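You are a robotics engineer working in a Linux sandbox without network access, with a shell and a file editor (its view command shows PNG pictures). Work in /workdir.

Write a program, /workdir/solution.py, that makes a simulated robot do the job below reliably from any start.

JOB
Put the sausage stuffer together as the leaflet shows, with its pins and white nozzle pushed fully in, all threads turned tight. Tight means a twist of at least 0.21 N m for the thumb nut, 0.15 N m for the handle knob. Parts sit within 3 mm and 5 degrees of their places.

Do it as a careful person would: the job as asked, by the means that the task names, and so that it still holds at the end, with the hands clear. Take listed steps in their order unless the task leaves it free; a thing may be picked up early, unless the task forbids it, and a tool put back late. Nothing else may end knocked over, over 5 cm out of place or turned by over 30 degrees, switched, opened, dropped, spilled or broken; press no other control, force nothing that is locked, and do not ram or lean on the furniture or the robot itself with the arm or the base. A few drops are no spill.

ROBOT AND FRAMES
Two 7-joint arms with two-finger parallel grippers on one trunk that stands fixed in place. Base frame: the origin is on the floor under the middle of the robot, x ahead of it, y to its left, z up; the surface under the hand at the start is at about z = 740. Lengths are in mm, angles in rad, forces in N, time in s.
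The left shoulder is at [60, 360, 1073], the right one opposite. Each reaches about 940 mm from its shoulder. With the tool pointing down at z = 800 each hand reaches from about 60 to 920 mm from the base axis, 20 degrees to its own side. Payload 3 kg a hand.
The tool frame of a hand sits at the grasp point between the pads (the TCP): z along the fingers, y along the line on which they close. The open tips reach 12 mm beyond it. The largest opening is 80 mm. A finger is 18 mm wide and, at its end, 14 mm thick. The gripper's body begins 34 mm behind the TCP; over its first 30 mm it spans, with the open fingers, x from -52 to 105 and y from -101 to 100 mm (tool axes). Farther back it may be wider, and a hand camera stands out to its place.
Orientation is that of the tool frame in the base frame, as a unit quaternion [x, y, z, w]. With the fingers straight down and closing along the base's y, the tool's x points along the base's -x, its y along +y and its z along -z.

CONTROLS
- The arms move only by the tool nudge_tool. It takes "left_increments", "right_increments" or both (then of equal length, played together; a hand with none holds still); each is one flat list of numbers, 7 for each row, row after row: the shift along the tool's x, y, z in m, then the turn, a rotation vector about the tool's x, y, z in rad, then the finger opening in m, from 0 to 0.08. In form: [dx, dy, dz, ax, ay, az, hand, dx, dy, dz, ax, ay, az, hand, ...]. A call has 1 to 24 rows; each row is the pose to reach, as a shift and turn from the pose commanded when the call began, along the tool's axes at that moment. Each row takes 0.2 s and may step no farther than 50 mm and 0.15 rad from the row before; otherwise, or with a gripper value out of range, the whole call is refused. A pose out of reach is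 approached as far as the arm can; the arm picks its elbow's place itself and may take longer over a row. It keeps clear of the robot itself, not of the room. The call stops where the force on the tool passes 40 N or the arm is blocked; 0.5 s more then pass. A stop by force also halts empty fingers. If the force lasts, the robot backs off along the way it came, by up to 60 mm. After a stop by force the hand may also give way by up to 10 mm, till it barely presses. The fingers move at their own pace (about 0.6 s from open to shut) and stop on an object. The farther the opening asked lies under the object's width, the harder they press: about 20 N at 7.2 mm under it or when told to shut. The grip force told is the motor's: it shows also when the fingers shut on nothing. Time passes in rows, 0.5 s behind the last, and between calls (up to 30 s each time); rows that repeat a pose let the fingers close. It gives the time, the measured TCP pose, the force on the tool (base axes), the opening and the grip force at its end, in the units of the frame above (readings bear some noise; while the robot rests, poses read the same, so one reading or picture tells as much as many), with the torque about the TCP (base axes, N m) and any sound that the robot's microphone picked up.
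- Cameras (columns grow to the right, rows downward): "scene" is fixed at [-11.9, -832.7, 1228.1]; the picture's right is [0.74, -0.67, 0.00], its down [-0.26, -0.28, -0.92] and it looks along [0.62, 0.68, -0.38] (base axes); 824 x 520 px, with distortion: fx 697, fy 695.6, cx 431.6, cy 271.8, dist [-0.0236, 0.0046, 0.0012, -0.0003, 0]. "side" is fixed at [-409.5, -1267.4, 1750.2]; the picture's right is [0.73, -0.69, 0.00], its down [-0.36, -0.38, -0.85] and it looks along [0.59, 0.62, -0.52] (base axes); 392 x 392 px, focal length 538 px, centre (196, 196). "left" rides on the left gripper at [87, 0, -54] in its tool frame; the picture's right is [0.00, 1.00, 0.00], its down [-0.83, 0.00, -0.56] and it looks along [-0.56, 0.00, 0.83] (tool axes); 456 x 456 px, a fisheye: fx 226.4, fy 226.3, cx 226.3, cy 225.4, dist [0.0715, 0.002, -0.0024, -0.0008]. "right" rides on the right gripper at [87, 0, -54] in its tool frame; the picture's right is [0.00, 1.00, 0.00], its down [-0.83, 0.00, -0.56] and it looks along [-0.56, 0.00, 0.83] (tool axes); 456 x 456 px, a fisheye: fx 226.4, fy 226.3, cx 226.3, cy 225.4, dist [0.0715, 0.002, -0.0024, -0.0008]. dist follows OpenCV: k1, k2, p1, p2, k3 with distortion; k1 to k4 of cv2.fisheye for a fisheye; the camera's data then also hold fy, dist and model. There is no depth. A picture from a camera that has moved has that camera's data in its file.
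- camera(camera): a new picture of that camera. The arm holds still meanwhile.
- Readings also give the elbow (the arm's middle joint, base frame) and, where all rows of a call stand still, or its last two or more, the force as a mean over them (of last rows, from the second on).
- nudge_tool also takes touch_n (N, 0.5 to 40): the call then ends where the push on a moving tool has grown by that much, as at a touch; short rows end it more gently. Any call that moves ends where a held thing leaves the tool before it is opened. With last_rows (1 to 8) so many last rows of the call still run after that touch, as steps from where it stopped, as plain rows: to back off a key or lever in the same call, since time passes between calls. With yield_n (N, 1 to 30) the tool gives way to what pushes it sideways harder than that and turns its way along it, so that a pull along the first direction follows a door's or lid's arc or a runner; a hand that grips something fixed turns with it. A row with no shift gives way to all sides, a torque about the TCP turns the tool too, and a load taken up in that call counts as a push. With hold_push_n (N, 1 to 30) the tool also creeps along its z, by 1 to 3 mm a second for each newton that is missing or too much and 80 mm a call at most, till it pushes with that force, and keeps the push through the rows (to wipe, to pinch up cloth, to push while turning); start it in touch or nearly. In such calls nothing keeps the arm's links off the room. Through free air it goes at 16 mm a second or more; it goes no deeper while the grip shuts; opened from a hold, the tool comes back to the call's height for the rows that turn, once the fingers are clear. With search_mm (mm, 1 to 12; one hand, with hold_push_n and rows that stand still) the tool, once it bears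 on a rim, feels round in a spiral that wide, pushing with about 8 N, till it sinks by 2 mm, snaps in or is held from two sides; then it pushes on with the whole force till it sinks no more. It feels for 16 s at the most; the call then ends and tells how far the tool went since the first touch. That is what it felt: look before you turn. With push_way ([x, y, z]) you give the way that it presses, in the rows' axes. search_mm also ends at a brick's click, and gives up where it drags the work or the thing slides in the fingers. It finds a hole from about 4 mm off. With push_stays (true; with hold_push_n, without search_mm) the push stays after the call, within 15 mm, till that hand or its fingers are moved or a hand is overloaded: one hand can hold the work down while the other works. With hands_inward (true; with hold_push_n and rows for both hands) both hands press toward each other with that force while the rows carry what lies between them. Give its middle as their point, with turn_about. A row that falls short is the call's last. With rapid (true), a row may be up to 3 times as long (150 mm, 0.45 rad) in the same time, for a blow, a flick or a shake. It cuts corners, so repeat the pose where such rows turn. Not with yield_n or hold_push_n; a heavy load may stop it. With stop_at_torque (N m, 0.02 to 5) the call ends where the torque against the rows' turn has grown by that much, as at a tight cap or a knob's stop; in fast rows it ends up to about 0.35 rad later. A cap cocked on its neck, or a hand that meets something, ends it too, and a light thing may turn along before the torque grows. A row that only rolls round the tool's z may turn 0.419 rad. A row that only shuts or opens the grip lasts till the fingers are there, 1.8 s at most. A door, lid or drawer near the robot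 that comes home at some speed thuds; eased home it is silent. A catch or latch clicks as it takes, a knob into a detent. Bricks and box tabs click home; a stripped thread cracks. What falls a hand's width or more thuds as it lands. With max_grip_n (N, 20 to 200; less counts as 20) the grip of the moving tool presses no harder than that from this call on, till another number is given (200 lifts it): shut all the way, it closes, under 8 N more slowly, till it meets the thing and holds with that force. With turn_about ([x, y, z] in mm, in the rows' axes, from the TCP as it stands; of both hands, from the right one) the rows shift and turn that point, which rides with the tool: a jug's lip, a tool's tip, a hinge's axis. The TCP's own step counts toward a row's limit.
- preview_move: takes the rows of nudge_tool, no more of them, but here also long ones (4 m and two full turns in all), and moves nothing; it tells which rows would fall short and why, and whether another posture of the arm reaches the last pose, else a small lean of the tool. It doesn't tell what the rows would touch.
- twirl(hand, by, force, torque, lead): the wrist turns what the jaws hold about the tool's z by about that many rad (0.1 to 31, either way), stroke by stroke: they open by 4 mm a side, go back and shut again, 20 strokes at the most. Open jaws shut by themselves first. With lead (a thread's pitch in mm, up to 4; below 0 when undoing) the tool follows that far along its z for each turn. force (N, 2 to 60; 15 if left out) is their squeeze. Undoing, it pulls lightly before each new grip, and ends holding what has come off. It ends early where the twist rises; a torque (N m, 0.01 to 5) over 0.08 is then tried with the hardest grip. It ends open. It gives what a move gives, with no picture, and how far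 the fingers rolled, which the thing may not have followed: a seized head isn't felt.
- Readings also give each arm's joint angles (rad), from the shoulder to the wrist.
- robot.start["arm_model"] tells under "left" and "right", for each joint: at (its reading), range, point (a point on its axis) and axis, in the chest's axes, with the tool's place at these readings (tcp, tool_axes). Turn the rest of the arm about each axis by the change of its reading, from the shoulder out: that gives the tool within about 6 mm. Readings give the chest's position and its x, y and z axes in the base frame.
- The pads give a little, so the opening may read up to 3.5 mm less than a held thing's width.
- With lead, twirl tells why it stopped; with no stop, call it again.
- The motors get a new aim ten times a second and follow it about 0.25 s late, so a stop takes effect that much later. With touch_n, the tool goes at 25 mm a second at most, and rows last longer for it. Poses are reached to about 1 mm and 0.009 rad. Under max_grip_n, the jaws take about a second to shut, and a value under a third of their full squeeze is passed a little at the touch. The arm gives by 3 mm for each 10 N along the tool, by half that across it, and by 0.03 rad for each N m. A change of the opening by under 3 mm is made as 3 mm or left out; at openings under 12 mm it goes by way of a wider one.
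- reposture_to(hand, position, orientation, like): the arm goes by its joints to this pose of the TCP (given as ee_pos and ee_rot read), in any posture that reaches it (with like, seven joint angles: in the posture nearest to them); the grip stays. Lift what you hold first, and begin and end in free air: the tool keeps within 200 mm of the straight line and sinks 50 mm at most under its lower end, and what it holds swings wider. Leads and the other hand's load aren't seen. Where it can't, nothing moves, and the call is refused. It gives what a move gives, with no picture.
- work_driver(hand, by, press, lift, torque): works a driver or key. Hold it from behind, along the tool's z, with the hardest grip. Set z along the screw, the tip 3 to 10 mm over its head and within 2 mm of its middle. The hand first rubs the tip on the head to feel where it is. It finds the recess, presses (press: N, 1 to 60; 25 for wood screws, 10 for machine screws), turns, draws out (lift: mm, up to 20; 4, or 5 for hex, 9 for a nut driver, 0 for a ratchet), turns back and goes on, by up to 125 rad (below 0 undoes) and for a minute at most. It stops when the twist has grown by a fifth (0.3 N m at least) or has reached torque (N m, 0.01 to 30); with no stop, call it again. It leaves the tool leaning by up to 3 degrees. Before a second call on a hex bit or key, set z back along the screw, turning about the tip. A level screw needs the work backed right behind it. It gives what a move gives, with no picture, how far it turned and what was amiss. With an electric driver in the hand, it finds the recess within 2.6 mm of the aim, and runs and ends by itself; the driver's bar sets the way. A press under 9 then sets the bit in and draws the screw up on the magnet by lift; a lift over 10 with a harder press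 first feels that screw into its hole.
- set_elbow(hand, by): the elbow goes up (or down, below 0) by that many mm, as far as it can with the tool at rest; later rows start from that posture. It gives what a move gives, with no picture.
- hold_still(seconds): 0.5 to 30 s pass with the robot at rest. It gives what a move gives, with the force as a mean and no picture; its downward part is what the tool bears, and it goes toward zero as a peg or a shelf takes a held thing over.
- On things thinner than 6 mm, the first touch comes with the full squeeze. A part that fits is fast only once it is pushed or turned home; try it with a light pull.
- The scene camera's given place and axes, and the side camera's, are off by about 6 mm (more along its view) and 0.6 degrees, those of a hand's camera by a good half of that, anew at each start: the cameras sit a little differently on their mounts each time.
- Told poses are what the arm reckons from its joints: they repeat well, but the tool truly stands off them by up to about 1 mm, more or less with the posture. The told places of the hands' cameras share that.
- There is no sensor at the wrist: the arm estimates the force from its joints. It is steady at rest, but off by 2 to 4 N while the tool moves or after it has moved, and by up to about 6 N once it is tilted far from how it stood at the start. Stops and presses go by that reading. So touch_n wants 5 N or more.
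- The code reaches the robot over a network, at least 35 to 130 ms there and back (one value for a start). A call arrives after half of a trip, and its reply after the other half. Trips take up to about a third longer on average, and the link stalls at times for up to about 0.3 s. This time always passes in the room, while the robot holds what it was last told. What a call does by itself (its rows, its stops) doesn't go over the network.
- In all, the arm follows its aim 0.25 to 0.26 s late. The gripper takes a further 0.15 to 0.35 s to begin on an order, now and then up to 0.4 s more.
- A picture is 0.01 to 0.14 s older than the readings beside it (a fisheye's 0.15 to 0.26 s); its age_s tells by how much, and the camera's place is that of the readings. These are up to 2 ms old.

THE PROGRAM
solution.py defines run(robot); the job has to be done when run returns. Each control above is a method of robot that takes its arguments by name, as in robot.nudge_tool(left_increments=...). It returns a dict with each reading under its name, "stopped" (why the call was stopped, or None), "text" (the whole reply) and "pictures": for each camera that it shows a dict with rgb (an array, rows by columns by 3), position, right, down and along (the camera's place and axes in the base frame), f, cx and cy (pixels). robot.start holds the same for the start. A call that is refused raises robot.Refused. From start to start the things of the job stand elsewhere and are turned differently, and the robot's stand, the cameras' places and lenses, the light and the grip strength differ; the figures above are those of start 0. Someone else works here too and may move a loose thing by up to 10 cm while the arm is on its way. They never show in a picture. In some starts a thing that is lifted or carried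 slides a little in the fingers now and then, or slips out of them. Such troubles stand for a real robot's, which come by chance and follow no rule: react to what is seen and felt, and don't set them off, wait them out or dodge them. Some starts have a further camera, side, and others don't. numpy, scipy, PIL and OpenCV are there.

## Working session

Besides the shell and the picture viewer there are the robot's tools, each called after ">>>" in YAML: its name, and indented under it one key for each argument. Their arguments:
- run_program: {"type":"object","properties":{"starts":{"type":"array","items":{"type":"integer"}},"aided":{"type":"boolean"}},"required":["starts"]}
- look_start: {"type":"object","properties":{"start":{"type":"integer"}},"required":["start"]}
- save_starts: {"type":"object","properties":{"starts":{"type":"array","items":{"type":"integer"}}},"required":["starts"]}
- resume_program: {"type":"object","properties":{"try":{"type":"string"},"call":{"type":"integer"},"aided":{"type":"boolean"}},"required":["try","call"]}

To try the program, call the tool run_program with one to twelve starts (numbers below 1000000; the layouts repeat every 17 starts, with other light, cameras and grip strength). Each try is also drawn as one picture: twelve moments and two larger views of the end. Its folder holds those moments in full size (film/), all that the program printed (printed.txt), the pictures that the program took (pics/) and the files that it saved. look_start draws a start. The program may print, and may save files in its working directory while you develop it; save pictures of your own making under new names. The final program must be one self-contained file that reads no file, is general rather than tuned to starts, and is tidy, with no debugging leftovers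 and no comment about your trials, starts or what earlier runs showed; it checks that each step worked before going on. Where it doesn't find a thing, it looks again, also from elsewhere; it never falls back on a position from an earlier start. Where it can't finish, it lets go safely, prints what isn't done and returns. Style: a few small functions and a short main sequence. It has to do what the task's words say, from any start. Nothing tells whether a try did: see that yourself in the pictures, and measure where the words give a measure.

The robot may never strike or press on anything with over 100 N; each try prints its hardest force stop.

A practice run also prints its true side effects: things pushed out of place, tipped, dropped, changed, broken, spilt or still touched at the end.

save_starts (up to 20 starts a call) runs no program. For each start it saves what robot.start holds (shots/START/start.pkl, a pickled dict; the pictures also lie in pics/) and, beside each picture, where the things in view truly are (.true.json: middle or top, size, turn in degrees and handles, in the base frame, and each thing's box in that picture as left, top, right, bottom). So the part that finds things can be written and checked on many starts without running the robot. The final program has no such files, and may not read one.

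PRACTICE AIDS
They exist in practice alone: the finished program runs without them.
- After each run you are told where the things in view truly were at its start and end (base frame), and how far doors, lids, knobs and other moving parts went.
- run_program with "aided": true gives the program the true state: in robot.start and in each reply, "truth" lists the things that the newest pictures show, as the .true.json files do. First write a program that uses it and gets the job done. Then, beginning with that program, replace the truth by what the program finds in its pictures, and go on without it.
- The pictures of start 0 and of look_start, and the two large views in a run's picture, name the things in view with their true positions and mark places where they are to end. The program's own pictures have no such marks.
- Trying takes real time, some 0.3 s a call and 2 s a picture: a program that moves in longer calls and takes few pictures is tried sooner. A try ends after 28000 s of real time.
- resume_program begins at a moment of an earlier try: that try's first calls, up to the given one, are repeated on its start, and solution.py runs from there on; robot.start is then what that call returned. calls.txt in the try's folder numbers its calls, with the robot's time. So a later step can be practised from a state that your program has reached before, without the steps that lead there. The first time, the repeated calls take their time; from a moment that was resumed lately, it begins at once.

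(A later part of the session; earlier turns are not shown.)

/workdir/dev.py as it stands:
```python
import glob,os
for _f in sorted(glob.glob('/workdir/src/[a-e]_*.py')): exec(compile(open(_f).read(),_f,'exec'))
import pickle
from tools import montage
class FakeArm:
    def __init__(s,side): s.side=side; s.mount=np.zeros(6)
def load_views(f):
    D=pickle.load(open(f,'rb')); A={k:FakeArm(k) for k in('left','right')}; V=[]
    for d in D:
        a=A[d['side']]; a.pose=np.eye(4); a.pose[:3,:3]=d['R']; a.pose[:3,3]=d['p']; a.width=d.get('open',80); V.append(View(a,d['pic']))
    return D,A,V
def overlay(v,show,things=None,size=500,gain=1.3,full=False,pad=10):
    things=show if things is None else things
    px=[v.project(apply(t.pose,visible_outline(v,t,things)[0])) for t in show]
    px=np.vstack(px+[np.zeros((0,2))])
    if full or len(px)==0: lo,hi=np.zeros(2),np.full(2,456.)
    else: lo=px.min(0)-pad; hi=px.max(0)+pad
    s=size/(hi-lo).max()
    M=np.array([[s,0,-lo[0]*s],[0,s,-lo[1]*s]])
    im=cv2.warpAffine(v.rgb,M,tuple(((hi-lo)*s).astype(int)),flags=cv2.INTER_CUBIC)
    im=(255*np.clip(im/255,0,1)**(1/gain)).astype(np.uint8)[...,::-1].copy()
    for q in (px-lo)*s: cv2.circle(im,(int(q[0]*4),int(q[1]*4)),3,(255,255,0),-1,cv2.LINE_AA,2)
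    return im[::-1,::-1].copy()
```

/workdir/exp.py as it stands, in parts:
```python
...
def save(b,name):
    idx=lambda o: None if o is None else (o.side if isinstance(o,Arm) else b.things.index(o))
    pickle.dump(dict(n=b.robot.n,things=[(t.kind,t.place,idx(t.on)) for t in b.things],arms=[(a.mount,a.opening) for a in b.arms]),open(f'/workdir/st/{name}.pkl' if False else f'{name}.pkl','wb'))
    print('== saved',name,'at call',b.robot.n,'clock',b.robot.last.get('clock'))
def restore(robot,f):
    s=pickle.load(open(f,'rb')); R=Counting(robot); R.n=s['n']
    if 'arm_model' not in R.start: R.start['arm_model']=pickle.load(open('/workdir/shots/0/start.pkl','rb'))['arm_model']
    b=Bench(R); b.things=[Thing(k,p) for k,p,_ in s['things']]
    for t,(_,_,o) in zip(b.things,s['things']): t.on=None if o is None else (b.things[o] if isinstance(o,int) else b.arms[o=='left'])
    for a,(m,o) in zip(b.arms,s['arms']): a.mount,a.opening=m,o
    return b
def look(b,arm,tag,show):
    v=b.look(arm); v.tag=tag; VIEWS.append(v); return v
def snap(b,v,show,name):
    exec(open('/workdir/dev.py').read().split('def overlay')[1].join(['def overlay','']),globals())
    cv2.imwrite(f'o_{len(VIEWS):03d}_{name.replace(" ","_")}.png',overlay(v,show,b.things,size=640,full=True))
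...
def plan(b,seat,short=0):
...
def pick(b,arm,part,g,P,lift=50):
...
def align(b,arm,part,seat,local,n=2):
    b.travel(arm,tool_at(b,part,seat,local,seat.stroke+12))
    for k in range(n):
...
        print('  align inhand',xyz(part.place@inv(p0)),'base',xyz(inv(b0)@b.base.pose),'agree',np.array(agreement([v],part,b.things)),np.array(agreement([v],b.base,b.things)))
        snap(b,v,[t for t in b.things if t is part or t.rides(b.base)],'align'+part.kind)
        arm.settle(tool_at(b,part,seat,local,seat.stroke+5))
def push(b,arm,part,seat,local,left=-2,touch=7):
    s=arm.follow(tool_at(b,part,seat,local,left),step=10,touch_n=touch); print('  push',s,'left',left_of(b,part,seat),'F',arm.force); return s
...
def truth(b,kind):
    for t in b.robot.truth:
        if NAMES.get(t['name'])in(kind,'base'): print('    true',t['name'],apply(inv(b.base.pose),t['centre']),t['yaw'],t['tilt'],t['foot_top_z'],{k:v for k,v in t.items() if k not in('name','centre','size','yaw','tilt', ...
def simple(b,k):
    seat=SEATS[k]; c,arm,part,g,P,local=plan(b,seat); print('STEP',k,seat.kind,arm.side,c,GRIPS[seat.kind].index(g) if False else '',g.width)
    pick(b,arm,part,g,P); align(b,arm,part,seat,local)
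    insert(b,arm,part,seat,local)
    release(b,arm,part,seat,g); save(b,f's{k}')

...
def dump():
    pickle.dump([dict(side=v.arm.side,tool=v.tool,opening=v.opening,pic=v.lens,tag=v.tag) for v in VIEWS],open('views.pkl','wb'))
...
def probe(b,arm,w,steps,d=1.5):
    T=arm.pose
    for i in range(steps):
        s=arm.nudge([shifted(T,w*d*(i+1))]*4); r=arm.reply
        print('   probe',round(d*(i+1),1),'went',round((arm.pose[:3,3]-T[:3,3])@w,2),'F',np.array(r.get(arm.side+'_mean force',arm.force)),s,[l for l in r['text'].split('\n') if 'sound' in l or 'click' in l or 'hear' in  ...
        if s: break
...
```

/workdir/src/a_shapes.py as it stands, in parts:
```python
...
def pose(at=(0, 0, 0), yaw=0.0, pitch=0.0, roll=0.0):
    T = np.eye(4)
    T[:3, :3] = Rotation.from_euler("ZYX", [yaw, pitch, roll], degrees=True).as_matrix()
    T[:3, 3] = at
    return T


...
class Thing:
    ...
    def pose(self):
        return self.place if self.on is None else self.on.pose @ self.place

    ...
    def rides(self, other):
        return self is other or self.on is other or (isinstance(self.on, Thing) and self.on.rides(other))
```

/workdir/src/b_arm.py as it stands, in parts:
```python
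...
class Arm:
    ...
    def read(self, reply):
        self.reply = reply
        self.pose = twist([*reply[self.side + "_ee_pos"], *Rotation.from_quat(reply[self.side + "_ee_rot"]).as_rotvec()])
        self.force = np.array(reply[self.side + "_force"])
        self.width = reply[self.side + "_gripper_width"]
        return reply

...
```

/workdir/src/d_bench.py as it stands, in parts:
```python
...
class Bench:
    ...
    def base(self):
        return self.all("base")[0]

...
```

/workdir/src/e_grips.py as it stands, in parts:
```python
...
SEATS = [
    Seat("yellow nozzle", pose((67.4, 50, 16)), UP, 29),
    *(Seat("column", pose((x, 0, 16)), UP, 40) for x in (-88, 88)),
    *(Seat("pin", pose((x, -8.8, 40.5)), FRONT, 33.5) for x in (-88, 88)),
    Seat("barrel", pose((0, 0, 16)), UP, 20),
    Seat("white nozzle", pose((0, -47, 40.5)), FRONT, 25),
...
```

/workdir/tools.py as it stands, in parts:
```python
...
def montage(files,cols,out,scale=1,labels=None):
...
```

```bash
cd /workdir && cat src/d_bench.py src/e_grips.py exp.py
```

```text
# ---------------------------------------------------------------- getting about

class Bench:
    """The arms, and what is known of the things on the table."""

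    def __init__(self, robot):
        self.robot, self.things = robot, []
        self.arms = [Arm(robot, side) for side in ("right", "left")]

    def all(self, kind):
        return [t for t in self.things if t.kind == kind]

    @property
    def base(self):
        return self.all("base")[0]

    def load(self, arm):
        return [t for t in self.things if t.rides(arm)]

    def room(self, arm, T, opening, ignore=(), most=30.0):
        """How far the arm at pose T, with its load, stays from the table and the things on it."""
        load = self.load(arm)
        bodies = [(hand_model(round(arm.width if load else opening)), T)] + [(t.model, T @ inv(arm.pose) @ t.pose) for t in load if t not in ignore]
        wrist, elbow, _ = arm.joints(T)
        forearm = wrist + np.outer(np.linspace(0, 1, 9), elbow - wrist)
        for thing in self.things:
            if thing not in load and thing not in ignore:
                back = inv(thing.pose)
                most = min(most, thing.model.distance(apply(back, forearm)).min() - 75)
                for model, P in bodies:
                    most = thing.model.gap(model, back @ P, most)
        above = min(apply(P, model.cloud)[:, 2].min() for model, P in bodies) - TABLE
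        return min(most, 3 * above, forearm[:, 2].min() - 90 - TABLE)

    def route(self, arm, goal):
        """Waypoints to the goal: straight if that is free, else over the things."""
        ends = (arm.pose, goal)
        rooms = [self.room(arm, T, arm.opening) - 2 for T in ends]
        for height in (0, *range(int(min(T[2, 3] for T in ends)) + 40, 1300, 40)):
            way = [shifted(T, UP * max(height - T[2, 3], 0)) for T in ends]
            across = way[1][:3, 3] - way[0][:3, 3]
            if norm(across) > 250:
                way[1:1] = upright(shifted(way[0], 0.2 * across)), upright(shifted(way[1], -0.2 * across))
            way = [*(arm.within_reach(T) for T in way), goal]
            poses = [T for a, b in zip((arm.pose, *way), way) for T in arm.line(a, b, 25)]
            if all(arm.strain(T) < 1.05 and self.room(arm, T, arm.opening) >= min(
                    22, *(room + 0.15 * norm(T[:2, 3] - end[:2, 3]) for room, end in zip(rooms, ends))) for T in poses):
                return way
        raise Trouble("no free way for the %s arm" % arm.side)

    def travel(self, arm, goal):
        stopped = arm.follow(*self.route(arm, goal), step=25 if self.load(arm) else 40)
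        if stopped:
            raise Trouble("the %s arm was stopped: %s" % (arm.side, stopped))

    def park(self, arm):
        goal = tool_pose((590, 440 * arm.sign, 1100))
        if norm(arm.pose[:3, 3] - goal[:3, 3]) > 20:
            self.travel(arm, goal)
        if arm.wound_up():
            arm.unwind()

    def look(self, arm):
        arm.read(self.robot.hold_still(seconds=0.6))
        return View(arm, self.robot.camera(camera=arm.side)["pictures"][arm.side])


# ---------------------------------------------------------------- how parts are held and where they go

Grip = collections.namedtuple("Grip", "tool width opening cost")
Seat = collections.namedtuple("Seat", "kind place way stroke")
FRONT = np.array([0.0, -1.0, 0.0])
SEATS = [
    Seat("yellow nozzle", pose((67.4, 50, 16)), UP, 29),
    *(Seat("column", pose((x, 0, 16)), UP, 40) for x in (-88, 88)),
    *(Seat("pin", pose((x, -8.8, 40.5)), FRONT, 33.5) for x in (-88, 88)),
    Seat("barrel", pose((0, 0, 16)), UP, 20),
    Seat("white nozzle", pose((0, -47, 40.5)), FRONT, 25),
    Seat("plunger", pose((0, 0, 20)), UP, 111),
    Seat("cover", pose((0, 0, 123)), UP, 117),
    Seat("bar", pose((0, 0, 166)), UP, 74),
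    *(Seat("nut", pose((x, 0, 178)), UP, 14) for x in (-88, 88)),
    Seat("handle", pose((0, 0, 210)), UP, 30),
    Seat("knob", pose((0, 0, 226)), UP, 14),
]


def grips(at, yaws, tilts, width, spare=24):
    """Ways to hold a part, in its own frame; the first tilt is the best."""
    return [Grip(tool_pose(at, yaw, tilt), width, min(width + spare, 80), abs(tilt - tilts[0]) / 8) for yaw in yaws for tilt in tilts]


GRIPS = {
    "yellow nozzle": grips((0, 0, 86), [0], (0, -20, 20), 14.5) + grips((0, 0, 75), [0], (40, -40), 16),
    "column": grips((0, 0, 145), [0], (0, 15, -15), 14) + grips((0, 0, 145), [90], (0, 15, -15), 20),
    "pin": grips((0, -26, 8.5), [90], (23,), 18),
    "barrel": [g for a in (0, 15, 30) for side in (-1, 1)
               for g in grips(apply(pose(yaw=a * side), (0, -41.5, 101)), [a * side + 90 - 90 * side], (0, 15, -15), 3, 27)],
    "white nozzle": grips((0, -60, 1), [90], (0, 10), 20.5) + grips((0, -46, 3), [90], (22,), 21.5),
    "plunger": grips((0, 0, 188), [0], (0, -20), 14),
    "cover": grips((0, 0, 28), [0], (-50, -46, -54), 30),
    "bar": grips((13, 0, 14.5), [0], (-35, -30), 32) + grips((38, 0, 13.5), [0], (0,), 32),
    "nut": grips((0, 0, 17), [0], (0,), 31),
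    "handle": grips((0, 0, 14), [0], (0,), 26),
    "knob": grips((0, 0, 18), [0], (0,), 28),
}
SPINS = {"column": 180, "pin": 360, "barrel": 360, "white nozzle": 360, "bar": 180, "handle": 180}


def spins(kind):
    return [pose(yaw=yaw) for yaw in range(0, 360, SPINS.get(kind, 15))]


def discomfort(bench, arm, poses, opening, ignore):
    """The cost of going through these poses; infinite where the arm would not reach or would touch something."""
    strain = max(arm.strain(T) for T in poses)
    if strain >= 1:
        return np.inf
    room = min(bench.room(arm, T, opening, ignore, 20) for T in poses)
    return np.inf if room < 3 else 6 * strain ** 2 + 40 / room


def easiest(bench, arm, kind, grip, place, lift, ignore):
    """The best spin of a part at a place for this grip, and its cost."""
    options = [(discomfort(bench, arm, [shifted(place @ S @ grip.tool, k * lift) for k in (0, 0.5, 1)], grip.opening, ignore), place @ S)
               for S in spins(kind)]
    return min(options, key=lambda option: option[0])
# dev harness for aided physics experiments
import glob,os,pickle,time
for _f in sorted(glob.glob('/workdir/src/[a-e]_*.py')): exec(compile(open(_f).read(),_f,'exec'))
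exec(open('/workdir/layouts.py').read())
np.set_printoptions(precision=2,suppress=True,linewidth=200)
FLAT=(6,6,0,0,0,4); HELD=(2,0.7,2,0.3,2,0.3); SEEN=(4,4,0.7,0.08,0.08,2)
VIEWS=[]
class Counting:
    def __init__(s,r): s.r=r; s.start=r.start; s.n=0; s.Refused=r.Refused; s.verbose=False
    def __getattr__(s,k):
        f=getattr(s.r,k)
        def g(**kw):
            s.n+=1; r=f(**kw); s.last=r
            if r.get('truth'): s.truth=r['truth']
            if s.verbose: print('   <%d %s %s> %s'%(s.n,k,{a:b for a,b in kw.items() if 'incr' not in a},brief(r)))
            return r
        return g
def brief(r):
    L=[l for l in r['text'].split('\n') if not any(l.startswith(p) for p in('left_','right_','chest','clock','truth'))]
    return ' | '.join(L)[:400]
def save(b,name):
    idx=lambda o: None if o is None else (o.side if isinstance(o,Arm) else b.things.index(o))
    pickle.dump(dict(n=b.robot.n,things=[(t.kind,t.place,idx(t.on)) for t in b.things],arms=[(a.mount,a.opening) for a in b.arms]),open(f'/workdir/st/{name}.pkl' if False else f'{name}.pkl','wb'))
    print('== saved',name,'at call',b.robot.n,'clock',b.robot.last.get('clock'))
def restore(robot,f):
    s=pickle.load(open(f,'rb')); R=Counting(robot); R.n=s['n']
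    if 'arm_model' not in R.start: R.start['arm_model']=pickle.load(open('/workdir/shots/0/start.pkl','rb'))['arm_model']
    b=Bench(R); b.things=[Thing(k,p) for k,p,_ in s['things']]
    for t,(_,_,o) in zip(b.things,s['things']): t.on=None if o is None else (b.things[o] if isinstance(o,int) else b.arms[o=='left'])
    for a,(m,o) in zip(b.arms,s['arms']): a.mount,a.opening=m,o
    return b
def look(b,arm,tag,show):
    v=b.look(arm); v.tag=tag; VIEWS.append(v); return v
def snap(b,v,show,name):
    exec(open('/workdir/dev.py').read().split('def overlay')[1].join(['def overlay','']),globals())
    cv2.imwrite(f'o_{len(VIEWS):03d}_{name.replace(" ","_")}.png',overlay(v,show,b.things,size=640,full=True))
def cam_pose(target,dist,yaw,tilt):
    T=tool_pose((0,0,0),yaw,tilt); return shifted(T,np.array(target)-apply(T,np.array([87,0,-54])+dist*np.array([-.562,0,.827])))
def calibrate(b,arm):
    b.park(b.arms[arm.sign<0]); V=[]; c=b.base.pose[:3,3]+[0,0,20]
    az=heading(c-arm.shoulder)
    for d,yaw,tilt in[(260,0,-25),(230,0,10),(230,50,0),(240,100,0),(260,-50,-10),(260,-95,-10),(200,0,-25),(260,-30,20)]:
        T=cam_pose(c,d,az-arm.sign*yaw,tilt)
        if arm.strain(T)<0.95 and b.room(arm,T,80)>20:
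            b.travel(arm,T); V.append(look(b,arm,'cal',[]))
    fit(V,{b.base:FLAT},b.things,(10,7,4,3,2,1.5,1.2,1.2),[arm])
    print(arm.side,len(V),'mount',arm.mount[:3],np.degrees(arm.mount[3:]),agreement(V,b.base,b.things),b.base.pose[:3,3])
def level(t): t.place=pose((*t.place[:2,3],TABLE),heading(t.place[:,0]))
def xyz(T): return np.r_[T[:3,3],np.degrees(untwist(T)[3:])]
def plan(b,seat,short=0):
    best=(np.inf,)
    for part in b.all(seat.kind):
        if part.on is b.base: continue
        for arm in b.arms:
            for g in GRIPS[seat.kind]:
                c1,P=easiest(b,arm,seat.kind,g,part.pose,UP*50,[part])
                if c1>=best[0]: continue
                w=b.base.pose[:3,:3]@seat.way
                c2,Q=easiest(b,arm,seat.kind,g,shifted(b.base.pose@seat.place,w*short),w*(seat.stroke+10-short),[part])
                if c1+c2+g.cost<best[0]: best=(c1+c2+g.cost,arm,part,g,P,inv(b.base.pose)@shifted(Q,-w*short))
    return best
def pick(b,arm,part,g,P,lift=50):
    part.put(P,part.on); b.park(b.arms[arm.sign<0]); arm.wound_up() and (b.park(arm),posture(arm,'unwound')); arm.opening=g.opening
    b.travel(arm,shifted(P@g.tool,UP*50))
    v=look(b,arm,'pick',[]); root=part.on or part
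    fit([v],{root:FLAT},b.things,(8,5,3,2,1.5,1.2))
    if part.kind=='barrel': scan_yaw(b,v,part); fit([v],{part:(1,1,0,0,0,3)},b.things)
    if part.on: fit([v],{part:(1,1,.5,.5,.5,2 if part.kind in SPINS else 0)},b.things,(2,1.5,1.2))
    print(' pick',part.kind,arm.side,'moved',xyz(inv(P)@part.pose),'agree',agreement([v],part,b.things)); snap(b,v,[part],'pick'+part.kind)
    if part.kind not in SPINS: part.put(pose(part.pose[:3,3],heading(P[:,0])),part.on)
    G=part.pose@g.tool
    s=arm.follow(shifted(G,UP*25)); s=arm.follow(G,touch_n=8); print('  down',s,xyz(inv(G)@arm.pose))
    arm.jaws(0); print('  width',arm.width,arm.reply[arm.side+'_gripper_force'],'F',arm.force,xyz(inv(G)@arm.pose))
    part.put(part.pose,arm); arm.opening=0
    f0=np.array(b.robot.hold_still(seconds=0.5)[arm.side+'_force'])
    s=arm.follow(shifted(G,UP*lift),step=12); r=arm.read(b.robot.hold_still(seconds=0.5)); print('  lifted',s,arm.width,'F',arm.force,'M',r[arm.side+'_moment'])
def tool_at(b,part,seat,local,left):
    return shifted(b.base.pose@local,b.base.pose[:3,:3]@seat.way*left)@inv(part.place)
def left_of(b,part,seat): return (apply(inv(b.base.pose),part.pose[:3,3])-seat.place[:3,3])
def align(b,arm,part,seat,local,n=2):
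    b.travel(arm,tool_at(b,part,seat,local,seat.stroke+12))
    for k in range(n):
        v=look(b,arm,'align',[]); p0,b0=part.place,b.base.pose; level(b.base)
        fit([v],{part:(3,.7,2,1,2,5) if part.kind=='barrel' else HELD,b.base:SEEN},b.things,(6,4,3,2,1.5,1.2))
        print('  align inhand',xyz(part.place@inv(p0)),'base',xyz(inv(b0)@b.base.pose),'agree',np.array(agreement([v],part,b.things)),np.array(agreement([v],b.base,b.things)))
        snap(b,v,[t for t in b.things if t is part or t.rides(b.base)],'align'+part.kind)
        arm.settle(tool_at(b,part,seat,local,seat.stroke+5))
def push(b,arm,part,seat,local,left=-2,touch=7):
    s=arm.follow(tool_at(b,part,seat,local,left),step=10,touch_n=touch); print('  push',s,'left',left_of(b,part,seat),'F',arm.force); return s
def search(b,arm,part,seat,force=10,mm=4):
    w=arm.pose[:3,:3].T@b.base.pose[:3,:3]@-seat.way
    s=arm.nudge([arm.pose]*2,hold_push_n=force,search_mm=mm,push_way=[float(x) for x in w]); print('  search',s,'left',left_of(b,part,seat),'F',arm.force,brief(arm.reply))
def release(b,arm,part,seat,g,back=UP*45):
    part.put(b.base.pose@seat.place,b.base) if back is not None else None
    arm.jaws(g.opening); s=arm.follow(shifted(arm.pose,back),step=20)
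    v=look(b,arm,'check',[]); level(b.base); fit([v],{b.base:SEEN},b.things); p0=part.place
    fit([v],{part:(1.5,1.5,3,1,1,2)},b.things); print('  check',s,xyz(inv(p0)@part.place),np.array(agreement([v],part,b.things)))
    snap(b,v,[t for t in b.things if t.rides(b.base)],'check'+part.kind); part.place=p0
    truth(b,part.kind)
def truth(b,kind):
    for t in b.robot.truth:
        if NAMES.get(t['name'])in(kind,'base'): print('    true',t['name'],apply(inv(b.base.pose),t['centre']),t['yaw'],t['tilt'],t['foot_top_z'],{k:v for k,v in t.items() if k not in('name','centre','size','yaw','tilt','foot_top_z','box')})
def simple(b,k):
    seat=SEATS[k]; c,arm,part,g,P,local=plan(b,seat); print('STEP',k,seat.kind,arm.side,c,GRIPS[seat.kind].index(g) if False else '',g.width)
    pick(b,arm,part,g,P); align(b,arm,part,seat,local)
    insert(b,arm,part,seat,local)
    release(b,arm,part,seat,g); save(b,f's{k}')

def insert(b,arm,part,seat,local,goal=-2,ok=2.5):
    for k in range(3):
        push(b,arm,part,seat,local,goal)
        left=left_of(b,part,seat)@seat.way
        if left<max(goal,0)+ok: return
        v=look(b,arm,'touch',[]); p0=part.place; b0=b.base.pose; truth(b,part.kind)
        w=b.base.pose[:3,:3]@seat.way
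        if abs(left-seat.stroke)<3: part.put(shifted(part.pose,w*(seat.stroke-left)),arm); left=seat.stroke
        fit([v],{part:(1.5,0.7,0.1,0.3,1.5,0.3),b.base:(1,1,0.1,.05,.05,.5)},b.things,(3,2,1.5,1.2))
        print('  touch inhand',xyz(part.place@inv(p0)),'base',xyz(inv(b0)@b.base.pose),'left',left_of(b,part,seat))
        snap(b,v,[t for t in b.things if t is part or t.rides(b.base)],'touch'+part.kind)
        arm.follow(shifted(arm.pose,w*3)); arm.settle(tool_at(b,part,seat,local,left+3),0.2)
    raise Trouble('stuck')
def dump():
    pickle.dump([dict(side=v.arm.side,tool=v.tool,opening=v.opening,pic=v.lens,tag=v.tag) for v in VIEWS],open('views.pkl','wb'))
def move_to(b,part,at,g,arm):
    c,P=easiest(b,arm,part.kind,g,part.pose,UP*50,[part]); c2,Q=easiest(b,arm,part.kind,g,at,UP*50,[part]); print('MOVE',part.kind,c,c2)
    pick(b,arm,part,g,P)
    b.travel(arm,shifted(Q,UP*15)@inv(part.place)); s=arm.follow(shifted(Q,-UP)@inv(part.place),touch_n=7); print('  set',s,part.pose[:3,3])
    arm.jaws(g.opening); part.put(Q); arm.follow(shifted(arm.pose,UP*50))
def why(b,arm,T,opening):
    return arm.side,round(arm.strain(T),2),[(t.kind,round(t.model.gap(hand_model(opening),inv(t.pose)@T,20),1)) for t in b.things if t.model.gap(hand_model(opening),inv(t.pose)@T,20)<20]
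def probe(b,arm,w,steps,d=1.5):
    T=arm.pose
    for i in range(steps):
        s=arm.nudge([shifted(T,w*d*(i+1))]*4); r=arm.reply
        print('   probe',round(d*(i+1),1),'went',round((arm.pose[:3,3]-T[:3,3])@w,2),'F',np.array(r.get(arm.side+'_mean force',arm.force)),s,[l for l in r['text'].split('\n') if 'sound' in l or 'click' in l or 'hear' in l])
        if s: break
def pin(b,k):
    seat=SEATS[k]; c,arm,part,g,P,local=plan(b,seat,7); print('STEP',k,seat.kind,arm.side,c)
    pick(b,arm,part,g,P); align(b,arm,part,seat,local)
    insert(b,arm,part,seat,local,goal=5)
    w=b.base.pose[:3,:3]@seat.way
    part.put(part.pose,b.base); arm.jaws(g.opening); arm.follow(shifted(arm.pose,w*35))
    v=look(b,arm,'half',[]); truth(b,'pin'); snap(b,v,[t for t in b.things if t.rides(b.base)],'half')
    arm.jaws(0)
    T=b.base.pose@tool_pose((seat.place[0,3],-38.8-5-14-12,44.5),90,33)
    arm.follow(T); save(b,f'half{k}')
    s=arm.follow(shifted(T,-w*22),step=5,touch_n=6); print('  tip push',s,apply(inv(b.base.pose),arm.pose[:3,3]),arm.force,brief(arm.reply)); look(b,arm,'',[]); truth(b,'pin')
    probe(b,arm,-w,6,1); v=look(b,arm,'',[]); truth(b,'pin'); snap(b,v,[t for t in b.things if t.rides(b.base)],'pushed')
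    arm.follow(shifted(arm.pose,w*25+UP*30)); part.put(seat.place@pose(),None); part.place,part.on=seat.place,b.base
    save(b,f's{k}')
def posture(arm,tag=''):
    w,e,roll=arm.joints(arm.pose); r=arm.reply
    print('   posture',tag,arm.side,arm.pose[:3,3].round(),'elbow',np.array(r[arm.side+'_elbow']).round(),'model',e.round(),'q',np.array(r[arm.side+'_joint angles']),'roll',round(roll))
_travel=Bench.travel
def _t(b,arm,goal):
    _travel(b,arm,goal); e=arm.joints(arm.pose)[1]; r=arm.reply; d=norm(e-r[arm.side+'_elbow'])
    if d>45 or 'reach' in r['text'] or norm(arm.pose[:3,3]-goal[:3,3])>2: posture(arm,'dev %.0f miss %.1f'%(d,norm(arm.pose[:3,3]-goal[:3,3])))
Bench.travel=_t
def scan_yaw(b,v,part):
    P=part.place; best=max(range(-40,41,4),key=lambda a:(setattr(part,'place',P@pose(yaw=a)),agreement([v],part,b.things)[0])[1]); part.place=P@pose(yaw=best); print('  yaw scan',best)

def refit_base(b,arm):
    arm.opening=80; b.travel(arm,cam_pose(apply(b.base.pose,(0,-15,40)),300,0,5))
    v=look(b,arm,'',[]); level(b.base); fit([v],{b.base:SEEN},b.things,(12,8,5,3,2,1.5,1.2)); level(b.base); print('  base',b.base.pose[:3,3],agreement([v],b.base,b.things))
```

View /workdir/start0/pics/000_scene.png

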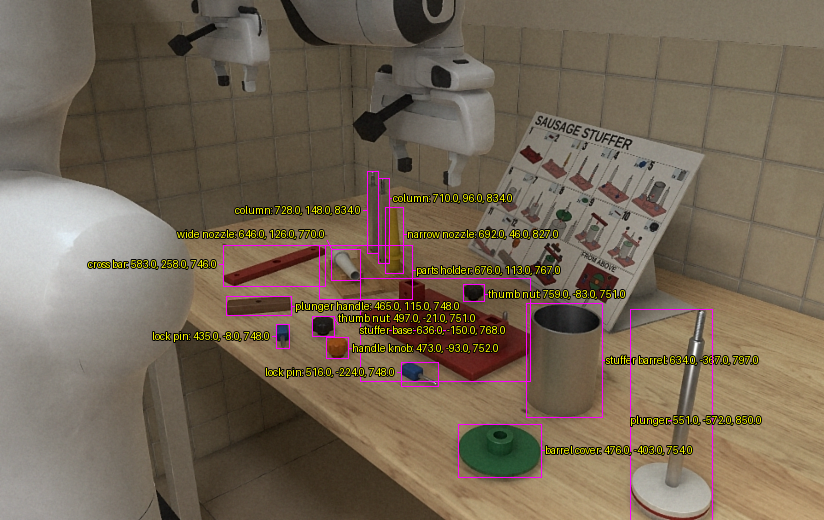

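```bash
cd /workdir && cat solution.py pr.sh dev.py layouts.py feas.py tools.py; ls runs/017_start16 runs/015_start16; cat shots/16/pics/000_scene.true.json | head -50
```

```text
exec(open('/workdir/exp.py').read())
def run(robot):
    b=restore(robot,'/workdir/runs/015_start16/s4.pkl'); R,L=b.arms
    R.opening=0
    def show(t):
        r=R.reply; print(t,r['clock'] if 'clock' in r else '',R.pose[:3,3],R.width,r['right_gripper_force'],R.force,[(x['centre'],x['yaw'],x['tilt']) for x in r.get('truth',[]) if 'barrel' in x['name'] and 'cover' not in x['name']])
    show('start')
    for i in range(6):
        s=R.follow(shifted(R.pose,UP*25),step=25); show(s)
    for i in range(4):
        s=R.follow(shifted(R.pose,UP*100*(-1 if i%2==0 else 1)),step=25); show(s)
    for i in range(4):
        s=R.follow(shifted(R.pose,np.array([100,0,0])*(-1 if i%2==0 else 1)),step=40); show(s)
#!/bin/bash
d=$(ls -d /workdir/runs/* | tail -1); cat $d/printed.txt | sed 's/stopped in row [0-9]* (\(left\|right\) hand): the force on the tool changed[^|]*tool got/TOUCH/; s/[a-z]* joints allow a turn[^]]*]//' | cut -c1-${1:-260}
import glob,os
for _f in sorted(glob.glob('/workdir/src/[a-e]_*.py')): exec(compile(open(_f).read(),_f,'exec'))
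import pickle
from tools import montage
class FakeArm:
    def __init__(s,side): s.side=side; s.mount=np.zeros(6)
def load_views(f):
    D=pickle.load(open(f,'rb')); A={k:FakeArm(k) for k in('left','right')}; V=[]
    for d in D:
        a=A[d['side']]; a.pose=np.eye(4); a.pose[:3,:3]=d['R']; a.pose[:3,3]=d['p']; a.width=d.get('open',80); V.append(View(a,d['pic']))
    return D,A,V
def overlay(v,show,things=None,size=500,gain=1.3,full=False,pad=10):
    things=show if things is None else things
    px=[v.project(apply(t.pose,visible_outline(v,t,things)[0])) for t in show]
    px=np.vstack(px+[np.zeros((0,2))])
    if full or len(px)==0: lo,hi=np.zeros(2),np.full(2,456.)
    else: lo=px.min(0)-pad; hi=px.max(0)+pad
    s=size/(hi-lo).max()
    M=np.array([[s,0,-lo[0]*s],[0,s,-lo[1]*s]])
    im=cv2.warpAffine(v.rgb,M,tuple(((hi-lo)*s).astype(int)),flags=cv2.INTER_CUBIC)
    im=(255*np.clip(im/255,0,1)**(1/gain)).astype(np.uint8)[...,::-1].copy()
    for q in (px-lo)*s: cv2.circle(im,(int(q[0]*4),int(q[1]*4)),3,(255,255,0),-1,cv2.LINE_AA,2)
    return im[::-1,::-1].copy()
import json,glob
NAMES={'stuffer base':'base','column':'column','lock pin':'pin','stuffer barrel':'barrel','wide nozzle':'white nozzle','narrow nozzle':'yellow nozzle','plunger':'plunger','barrel cover':'cover','cross bar':'bar','plunger handle':'handle','thumb nut':'nut','handle knob':'knob','parts holder':'holder'}
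def truth_list(k):
    out=[]
    for f in sorted(glob.glob(f'/workdir/shots/{k%17}/pics/*.true.json')):
        for t in json.load(open(f))['things']:
            if not any(o['name']==t['name'] and o['centre']==t['centre'] for o in out): out.append(t)
    return out
def things_from(truth):
    T=[]
    for t in truth:
        kind=NAMES.get(t['name'],'leaflet' if 'leaf' in t['name'] or 'instr' in t['name'] else None)
        if kind is None: print('unknown',t); continue
        P=pose((*t['centre'][:2],t['foot_top_z'][0]),t['yaw'])
        if kind=='base': P=P@pose((0,4,0))
        if kind=='barrel': P=P@pose((0,14.5,0))
        if kind=='pin': P=P@pose((0,0,8))
        if kind in('column','white nozzle','yellow nozzle'): continue
        T.append(Thing(kind,P))
        if kind=='holder':
            h=T[-1]
            T+=[Thing('column',pose((-50,37.5,6)),h),Thing('column',pose((5,37.5,6)),h),Thing('yellow nozzle',pose((58,37.5,30)),h),Thing('white nozzle',pose((-59,-32.5,29.5),90),h)]
    return T
exec(open('/workdir/dev.py').read()); exec(open('/workdir/layouts.py').read())
import time,sys
class FR: pass
def bench_for(k):
    r=FR(); r.start=pickle.load(open(f'/workdir/shots/{k}/start.pkl','rb'))
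    b=Bench(r); b.things=things_from(truth_list(k)); return b
if __name__=='__main__':
  for k in map(int,sys.argv[1:]):
    b=bench_for(k); t0=time.time()
    print('start',k,'base',b.base.pose[:2,3].round(),round(heading(b.base.pose[:,0])))
    for seat in SEATS:
        c=[t for t in b.all(seat.kind) if t.on is not b.base]
        if not c: print('  missing',seat.kind); continue
        part=c[0]; s='  %-14s'%seat.kind
        for arm in b.arms:
            G=GRIPS[seat.kind]
            pk=np.array([easiest(b,arm,seat.kind,g,part.pose,UP*50,[part])[0] for g in G])
            pl=np.array([easiest(b,arm,seat.kind,g,b.base.pose@seat.place,b.base.pose[:3,:3]@seat.way*(seat.stroke+10),[part])[0] for g in G])
            tot=pk+pl+[g.cost for g in G]
            s+=' | %s pick %5.1f place %5.1f both %5.1f g%-2d'%(arm.side[0],pk.min(),pl.min(),tot.min(),tot.argmin())
        print(s)
        part.put(b.base.pose@seat.place,b.base)
    print(time.time()-t0)
import cv2, numpy as np, json, pickle, glob
def crop(src,box,scale,out):
    im=cv2.imread(src)
    x0,y0,x1,y1=box
    c=cv2.resize(im[y0:y1,x0:x1],None,fx=scale,fy=scale,interpolation=cv2.INTER_CUBIC)
    cv2.imwrite(out,c)
def montage(files,cols,out,scale=1,labels=None):
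    ims=[cv2.imread(f) if isinstance(f,str) else f for f in files]
    ims=[cv2.resize(i,None,fx=scale,fy=scale,interpolation=cv2.INTER_CUBIC if scale>1 else cv2.INTER_AREA) for i in ims]
    h=max(i.shape[0] for i in ims); w=max(i.shape[1] for i in ims)
    rows=(len(ims)+cols-1)//cols
    M=np.zeros((rows*h,cols*w,3),np.uint8)
    for k,i in enumerate(ims):
        M[k//cols*h:k//cols*h+i.shape[0],k%cols*w:k%cols*w+i.shape[1]]=i
        if labels: cv2.putText(M,str(labels[k]),(k%cols*w+3,k//cols*h+14),0,0.45,(0,255,255),1)
    cv2.imwrite(out,M)
runs/015_start16:
calls.txt
film
film.png
o_004_pickbarrel.png
pics
printed.txt
s4.pkl
solution.py
views.pkl

runs/017_start16:
calls.txt
film
film.png
printed.txt
solution.py
{"time_s": 0.0, "things": [{"name": "stuffer base", "centre": [641.0, -36.0, 768.0], "size": [250.0, 148.0, 56.0], "yaw": -91.0, "tilt": 0, "foot_top_z": [740.0, 796.0], "box": [347, 282, 522, 383]}, {"name": "column", "centre": [620.0, 245.0, 834.0], "size": [20.0, 14.0, 176.0], "yaw": -95.0, "tilt": 0, "foot_top_z": [746.0, 922.0], "box": [313, 190, 330, 276]}, {"name": "lock pin", "centre": [531.0, -205.0, 748.0], "size": [18.0, 60.0, 16.0], "yaw": 172.0, "tilt": 0, "foot_top_z": [740.0, 756.0], "box": [428, 386, 459, 415]}, {"name": "column", "centre": [616.0, 190.0, 834.0], "size": [20.0, 14.0, 176.0], "yaw": -95.0, "tilt": 0, "foot_top_z": [746.0, 922.0], "box": [327, 197, 344, 286]}, {"name": "lock pin", "centre": [659.0, -223.0, 748.0], "size": [18.0, 60.0, 16.0], "yaw": -116.0, "tilt": 0, "foot_top_z": [740.0, 756.0], "box": [504, 369, 549, 386]}, {"name": "stuffer barrel", "centre": [746.0, -371.0, 797.0], "size": [86.0, 115.0, 115.0], "yaw": -173.0, "tilt": 0, "foot_top_z": [740.0, 855.0], "box": [615, 311, 718, 427]}, {"name": "wide nozzle", "centre":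 [547.0, 203.0, 770.0], "size": [29.0, 31.0, 115.0], "yaw": -76.0, "tilt": 90, "foot_top_z": [755.0, 784.0], "box": [280, 274, 318, 306]}, {"name": "plunger", "centre": [464.0, -474.0, 850.0], "size": [78.0, 78.0, 220.0], "yaw": -43.0, "tilt": 0, "foot_top_z": [740.0, 960.0], "box": [532, 338, 619, 548]}, {"name": "barrel cover", "centre": [476.0, -19.0, 754.0], "size": [92.0, 92.0, 28.0], "yaw": 178.0, "tilt": 0, "foot_top_z": [740.0, 768.0], "box": [298, 345, 364, 380]}, {"name": "cross bar", "centre": [718.0, 263.0, 746.0], "size": [212.0, 32.0, 12.0], "yaw": 94.0, "tilt": 0, "foot_top_z": [740.0, 752.0], "box": [329, 254, 408, 287]}, {"name": "plunger handle", "centre": [445.0, 218.0, 748.0], "size": [100.0, 26.0, 16.0], "yaw": 180.0, "tilt": 0, "foot_top_z": [740.0, 756.0], "box": [207, 300, 271, 329]}, {"name": "narrow nozzle", "centre": [611.0, 138.0, 827.0], "size": [29.0, 31.0, 115.0], "yaw": -95.0, "tilt": 0, "foot_top_z": [770.0, 885.0], "box": [342, 225, 361, 294]}, {"name": "thumb nut", "centre": [592.0, -260.0, 751.0], "size": [32.0, 32.0, 22.0], "yaw": -159.0, "tilt": 0, "foot_top_z": [740.0, 762.0], "box": [498, 389, 524, 414]}, {"name": "thumb nut", "centre": [449.0, 145.0, 751.0], "size": [32.0, 32.0, 22.0], "yaw": 111.0, "tilt": 0, "foot_top_z": [740.0, 762.0], "box": [250, 316, 273, 336]}, {"name": "handle knob", "centre": [455.0, -146.0, 752.0], "size": [28.0, 28.0, 24.0], "yaw": 165.0, "tilt": 0, "foot_top_z": [740.0, 764.0], "box": [357, 388, 380, 413]}, {"name": "parts holder", "centre": [579.0, 198.0, 767.0], "size": [160.0, 125.0, 55.0], "yaw": -95.0, "tilt": 0, "foot_top_z": [740.0, 795.0], "box": [266, 266, 372, 327]}]}
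```

```bash
cd /workdir && sed -i 's/pose((x, -8.8, 40.5)), FRONT, 33.5/pose((x, -10.2, 40.5)), FRONT, 32/' src/e_grips.py && cat > solution.py <<'E'
exec(open('/workdir/exp.py').read())
def run(robot):
    b=restore(robot,'/workdir/runs/015_start16/s4.pkl'); R,L=b.arms
    try:
        b.robot.hold_still(seconds=0.5)
        simple(b,5)
        for k in (6,7,8,9):
            c=plan(b,SEATS[k],6 if k==6 else 0); print(k,c[0],c[1].side if len(c)>1 else None, c[3] if len(c)>1 else None)
    finally: dump()
E
```

```text
(no output)
```

>>> resume_program:
  try: "015_start16"
  call: 270
  aided: true

```text
start 16: the program ran to its end; ended at 399 s after 29 calls; force stops 0; side effects: none; picture: runs/018_start16/film.png
truly, at the start (base frame, mm): stuffer base middle [641.0, -36.0, 768.0], turned -91.0 degrees; column middle [620.0, 245.0, 834.0], turned -95.0 degrees; lock pin middle [531.0, -205.0, 748.0], turned 172.0 degrees; column middle [616.0, 190.0, 834.0], turned -95.0 degrees; lock pin middle [659.0, -223.0, 748.0], turned -116.0 degrees; stuffer barrel middle [746.0, -371.0, 797.0], turned -173.0 degrees; wide nozzle middle [547.0, 203.0, 770.0], turned -76.0 degrees; plunger middle [464.0, -474.0, 850.0], turned -43.0 degrees; barrel cover middle [476.0, -19.0, 754.0], turned 178.0 degrees; cross bar middle [718.0, 263.0, 746.0], turned 94.0 degrees; plunger handle middle [445.0, 218.0, 748.0], turned 180.0 degrees; narrow nozzle middle [611.0, 138.0, 827.0], turned -95.0 degrees; thumb nut middle [592.0, -260.0, 751.0], turned -159.0 degrees; thumb nut middle [449.0, 145.0, 751.0], turned 111.0 degrees; handle knob middle [455.0, -146.0, 752.0], turned 165.0 degrees; parts holder middle [579.0, 198.0, 767.0], turned -95.0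 degrees
truly, at the end (base frame, mm): stuffer base middle [652.0, -35.0, 768.0], turned -88.0 degrees; column middle [659.0, -123.0, 844.0], turned -88.0 degrees; lock pin middle [648.0, -123.0, 780.0], turned -88.0 degrees; column middle [653.0, 53.0, 844.0], turned -88.0 degrees; lock pin middle [642.0, 53.0, 780.0], turned -88.0 degrees; stuffer barrel middle [642.0, -35.0, 813.0], turned -89.0 degrees; wide nozzle middle [546.0, 204.0, 770.0], turned -76.0 degrees; plunger middle [464.0, -474.0, 850.0], turned -43.0 degrees; barrel cover middle [476.0, -19.0, 754.0], turned 178.0 degrees; cross bar middle [718.0, 263.0, 746.0], turned 94.0 degrees; plunger handle middle [445.0, 218.0, 748.0], turned 180.0 degrees; narrow nozzle middle [708.0, -99.0, 813.0], turned -178.0 degrees; thumb nut middle [592.0, -260.0, 751.0], turned -159.0 degrees; thumb nut middle [449.0, 145.0, 751.0], turned 111.0 degrees; handle knob middle [455.0, -146.0, 752.0], turned 165.0 degrees; parts holder middle [578.0, 198.0, 767.0], turned -95.0 degrees
STEP 5 barrel right 4.0  3
  yaw scan 0
 pick barrel right moved [-2.11  0.09  0.    0.    0.   -0.06] agree (np.float64(0.6046537232803774), 496)
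  down None [-0.25  0.1   0.7   0.21  0.24 -0.06]
  width 4.0 26.2 F [ 0.  -1.7  0.8] [-0.41 -0.22  0.5   0.21  0.24 -0.06]
  lifted None 4.0 F [ 0.5 -1.6 -3.5] M [0.41, 0.06, -0.14]
  align inhand [-1.71 -0.88  2.73  0.05  0.77 -0.5 ] base [-0.46  2.72 -0.16 -0.05  0.03 -0.91] agree [  0.47 683.  ] [  0.6 689. ]
  align inhand [ 3.51  0.13 -0.25 -0.04 -0.06 -4.94] base [-0.37 -0.37  0.13 -0.03  0.01  0.01] agree [  0.54 684.  ] [  0.58 683.  ]
  push stopped in row 3 (right hand): the force on the tool changed by as much as was asked; the commanded pose now lies on the row's line, as far along as the tool got left [-1.49  0.74  0.89] F [ 0.6 -0.5 -1.4]
  check None [-0.03  0.42  0.06  0.18  0.04 -0.48] [  0.66 495.  ]
    true stuffer base [ 0.46 -6.16 27.73] -88.0 0 [740.0, 796.0] {}
    true stuffer barrel [  0.07 -16.22  72.71] -89.0 0 [756.0, 871.0] {}
== saved s5 at call 299 clock None
6 8.993135729936178 right Grip(tool=array([[ -0.,  -1.,   0.,   0.],
       [ -1.,   0.,   0., -60.],
       [ -0.,   0.,  -1.,   1.],
       [  0.,   0.,   0.,   1.]]), width=20.5, opening=44.5, cost=0.0)
7 6.314119063789697 right Grip(tool=array([[ -1.,   0.,   0.,   0.],
       [  0.,   1.,   0.,   0.],
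       [ -0.,   0.,  -1., 188.],
       [  0.,   0.,   0.,   1.]]), width=14, opening=38, cost=0.0)
8 9.41819305390593 right Grip(tool=array([[-0.64,  0.  , -0.77,  0.  ],
       [ 0.  ,  1.  ,  0.  ,  0.  ],
       [ 0.77,  0.  , -0.64, 28.  ],
       [ 0.  ,  0.  ,  0.  ,  1.  ]]), width=30, opening=54, cost=0.0)
9 13.151731815176284 left Grip(tool=array([[-1. ,  0. ,  0. , 38. ],
       [ 0. ,  1. ,  0. ,  0. ],
       [-0. ,  0. , -1. , 13.5],
       [ 0. ,  0. ,  0. ,  1. ]]), width=32, opening=56, cost=0.0)
```

```bash
cd /workdir && cat > solution.py <<'E'
exec(open('/workdir/exp.py').read())
def run(robot):
    b=restore(robot,'/workdir/runs/018_start16/s5.pkl'); R,L=b.arms
    try:
        b.robot.hold_still(seconds=0.5)
        k=6; seat=SEATS[k]; c,arm,part,g,P,local=plan(b,seat,0); print('STEP',k,seat.kind,arm.side,c)
        pick(b,arm,part,g,P); align(b,arm,part,seat,local); truth(b,'white nozzle'); save(b,'wn')
        w=b.base.pose[:3,:3]@seat.way
        push(b,arm,part,seat,local,-2)
        v=look(b,arm,'',[]); truth(b,'white nozzle'); snap(b,v,[t for t in b.things if t is part or t.rides(b.base)],'touch')
        save(b,'wn2')
        probe(b,arm,-w,8,1.0)
        v=look(b,arm,'',[]); truth(b,'white nozzle'); snap(b,v,[t for t in b.things if t is part or t.rides(b.base)],'touch')
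    finally: dump()
E
```

```text
(no output)
```

>>> resume_program:
  try: "018_start16"
  call: 299
  aided: true

```text
start 16: the program ran to its end; ended at 443 s after 35 calls; force stops 0; side effects: stuff wide is still touched; picture: runs/019_start16/film.png
truly, at the start (base frame, mm): stuffer base middle [641.0, -36.0, 768.0], turned -91.0 degrees; column middle [620.0, 245.0, 834.0], turned -95.0 degrees; lock pin middle [531.0, -205.0, 748.0], turned 172.0 degrees; column middle [616.0, 190.0, 834.0], turned -95.0 degrees; lock pin middle [659.0, -223.0, 748.0], turned -116.0 degrees; stuffer barrel middle [746.0, -371.0, 797.0], turned -173.0 degrees; wide nozzle middle [547.0, 203.0, 770.0], turned -76.0 degrees; plunger middle [464.0, -474.0, 850.0], turned -43.0 degrees; barrel cover middle [476.0, -19.0, 754.0], turned 178.0 degrees; cross bar middle [718.0, 263.0, 746.0], turned 94.0 degrees; plunger handle middle [445.0, 218.0, 748.0], turned 180.0 degrees; narrow nozzle middle [611.0, 138.0, 827.0], turned -95.0 degrees; thumb nut middle [592.0, -260.0, 751.0], turned -159.0 degrees; thumb nut middle [449.0, 145.0, 751.0], turned 111.0 degrees; handle knob middle [455.0, -146.0, 752.0], turned 165.0 degrees; parts holder middle [579.0, 198.0, 767.0], turned -95.0 degrees
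truly, at the end (base frame, mm): stuffer base middle [652.0, -35.0, 768.0], turned -88.0 degrees; column middle [659.0, -123.0, 844.0], turned -88.0 degrees; lock pin middle [648.0, -123.0, 780.0], turned -88.0 degrees; column middle [653.0, 53.0, 844.0], turned -88.0 degrees; lock pin middle [642.0, 53.0, 780.0], turned -88.0 degrees; stuffer barrel middle [643.0, -35.0, 814.0], turned -89.0 degrees; wide nozzle middle [554.0, -37.0, 780.0], turned -96.0 degrees; plunger middle [464.0, -474.0, 850.0], turned -43.0 degrees; barrel cover middle [476.0, -19.0, 754.0], turned 178.0 degrees; cross bar middle [718.0, 263.0, 746.0], turned 94.0 degrees; plunger handle middle [445.0, 218.0, 748.0], turned 180.0 degrees; narrow nozzle middle [708.0, -99.0, 813.0], turned -178.0 degrees; thumb nut middle [592.0, -260.0, 751.0], turned -159.0 degrees; thumb nut middle [449.0, 145.0, 751.0], turned 111.0 degrees; handle knob middle [455.0, -146.0, 752.0], turned 165.0 degrees; parts holder middle [578.0, 198.0, 767.0], turned -95.0 degrees
STEP 6 white nozzle right 9.76275930220174
 pick white nozzle right moved [ 2.9   3.34  0.26 -0.26  0.   -1.15] agree (np.float64(0.5684706427108169), 386)
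  down None [ 0.55 -0.09  1.13  0.02  0.23 -0.21]
  width 20.5 25.9 F [-1.  -2.   1.5] [ 0.66 -0.    1.23  0.02  0.23 -0.21]
  lifted None 20.5 F [-0.5 -1.2  0.4] M [0.12, -0.04, -0.08]
  align inhand [ 0.78  1.09 -1.38  0.    1.74  0.03] base [-0.24  0.24 -0.35  0.08 -0.08 -0.15] agree [  0.71 376.  ] [  0.79 143.  ]
  align inhand [ 0.14 -0.04 -0.4  -0.    0.11 -0.  ] base [-0.01 -0.2   0.16 -0.    0.01  0.15] agree [  0.71 370.  ] [  0.77 161.  ]
    true stuffer base [ 0.74 -6.17 27.91] -88.0 0 [740.0, 796.0] {}
    true wide nozzle [   1.22 -134.26   38.91] 2.0 92 [763.0, 796.0] {}
== saved wn at call 321 clock 426.9
  push stopped in row 4 (right hand): the force on the tool changed by as much as was asked; the commanded pose now lies on the row's line, as far along as the tool got left [-0.37 -0.22 -0.46] F [-2.  -1.7  2.6]
    true stuffer base [ 0.74 -6.17 27.91] -88.0 0 [740.0, 796.0] {}
    true wide nozzle [  -0.76 -105.18   37.91] 1.0 92 [762.0, 795.0] {}
== saved wn2 at call 324 clock None
   probe 1.0 went 0.1 F [-6.27 -2.83  3.54] None []
   probe 2.0 went 0.11 F [-8.91 -3.6   2.69] None []
   probe 3.0 went 0.21 F [-15.84  -3.35   4.77] None []
   probe 4.0 went 1.53 F [-23.73  -5.49   8.07] None []
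   probe 5.0 went 4.13 F [-26.06  -2.65   7.79] None []
   probe 6.0 went 4.82 F [-26.51  -1.09   5.12] None []
   probe 7.0 went 7.02 F [-28.63  -1.91   4.18] None []
   probe 8.0 went 7.52 F [-27.67  -1.37   2.03] None []
    true stuffer base [ 0.74 -6.17 27.91] -88.0 0 [740.0, 796.0] {}
    true wide nozzle [  -0.72 -104.18   39.91] -96.0 90 [765.0, 795.0] {}
```

```bash
cd /workdir && ls runs/019_start16/*.png && python -c "
from tools import *
import glob
montage(sorted(glob.glob('runs/019_start16/o_*.png'))[-4:],2,'v/m.png',0.9)"
```

```text
runs/019_start16/film.png
runs/019_start16/o_001_pickwhite_nozzle.png
runs/019_start16/o_002_alignwhite_nozzle.png
runs/019_start16/o_003_alignwhite_nozzle.png
runs/019_start16/o_004_touch.png
runs/019_start16/o_005_touch.png
```

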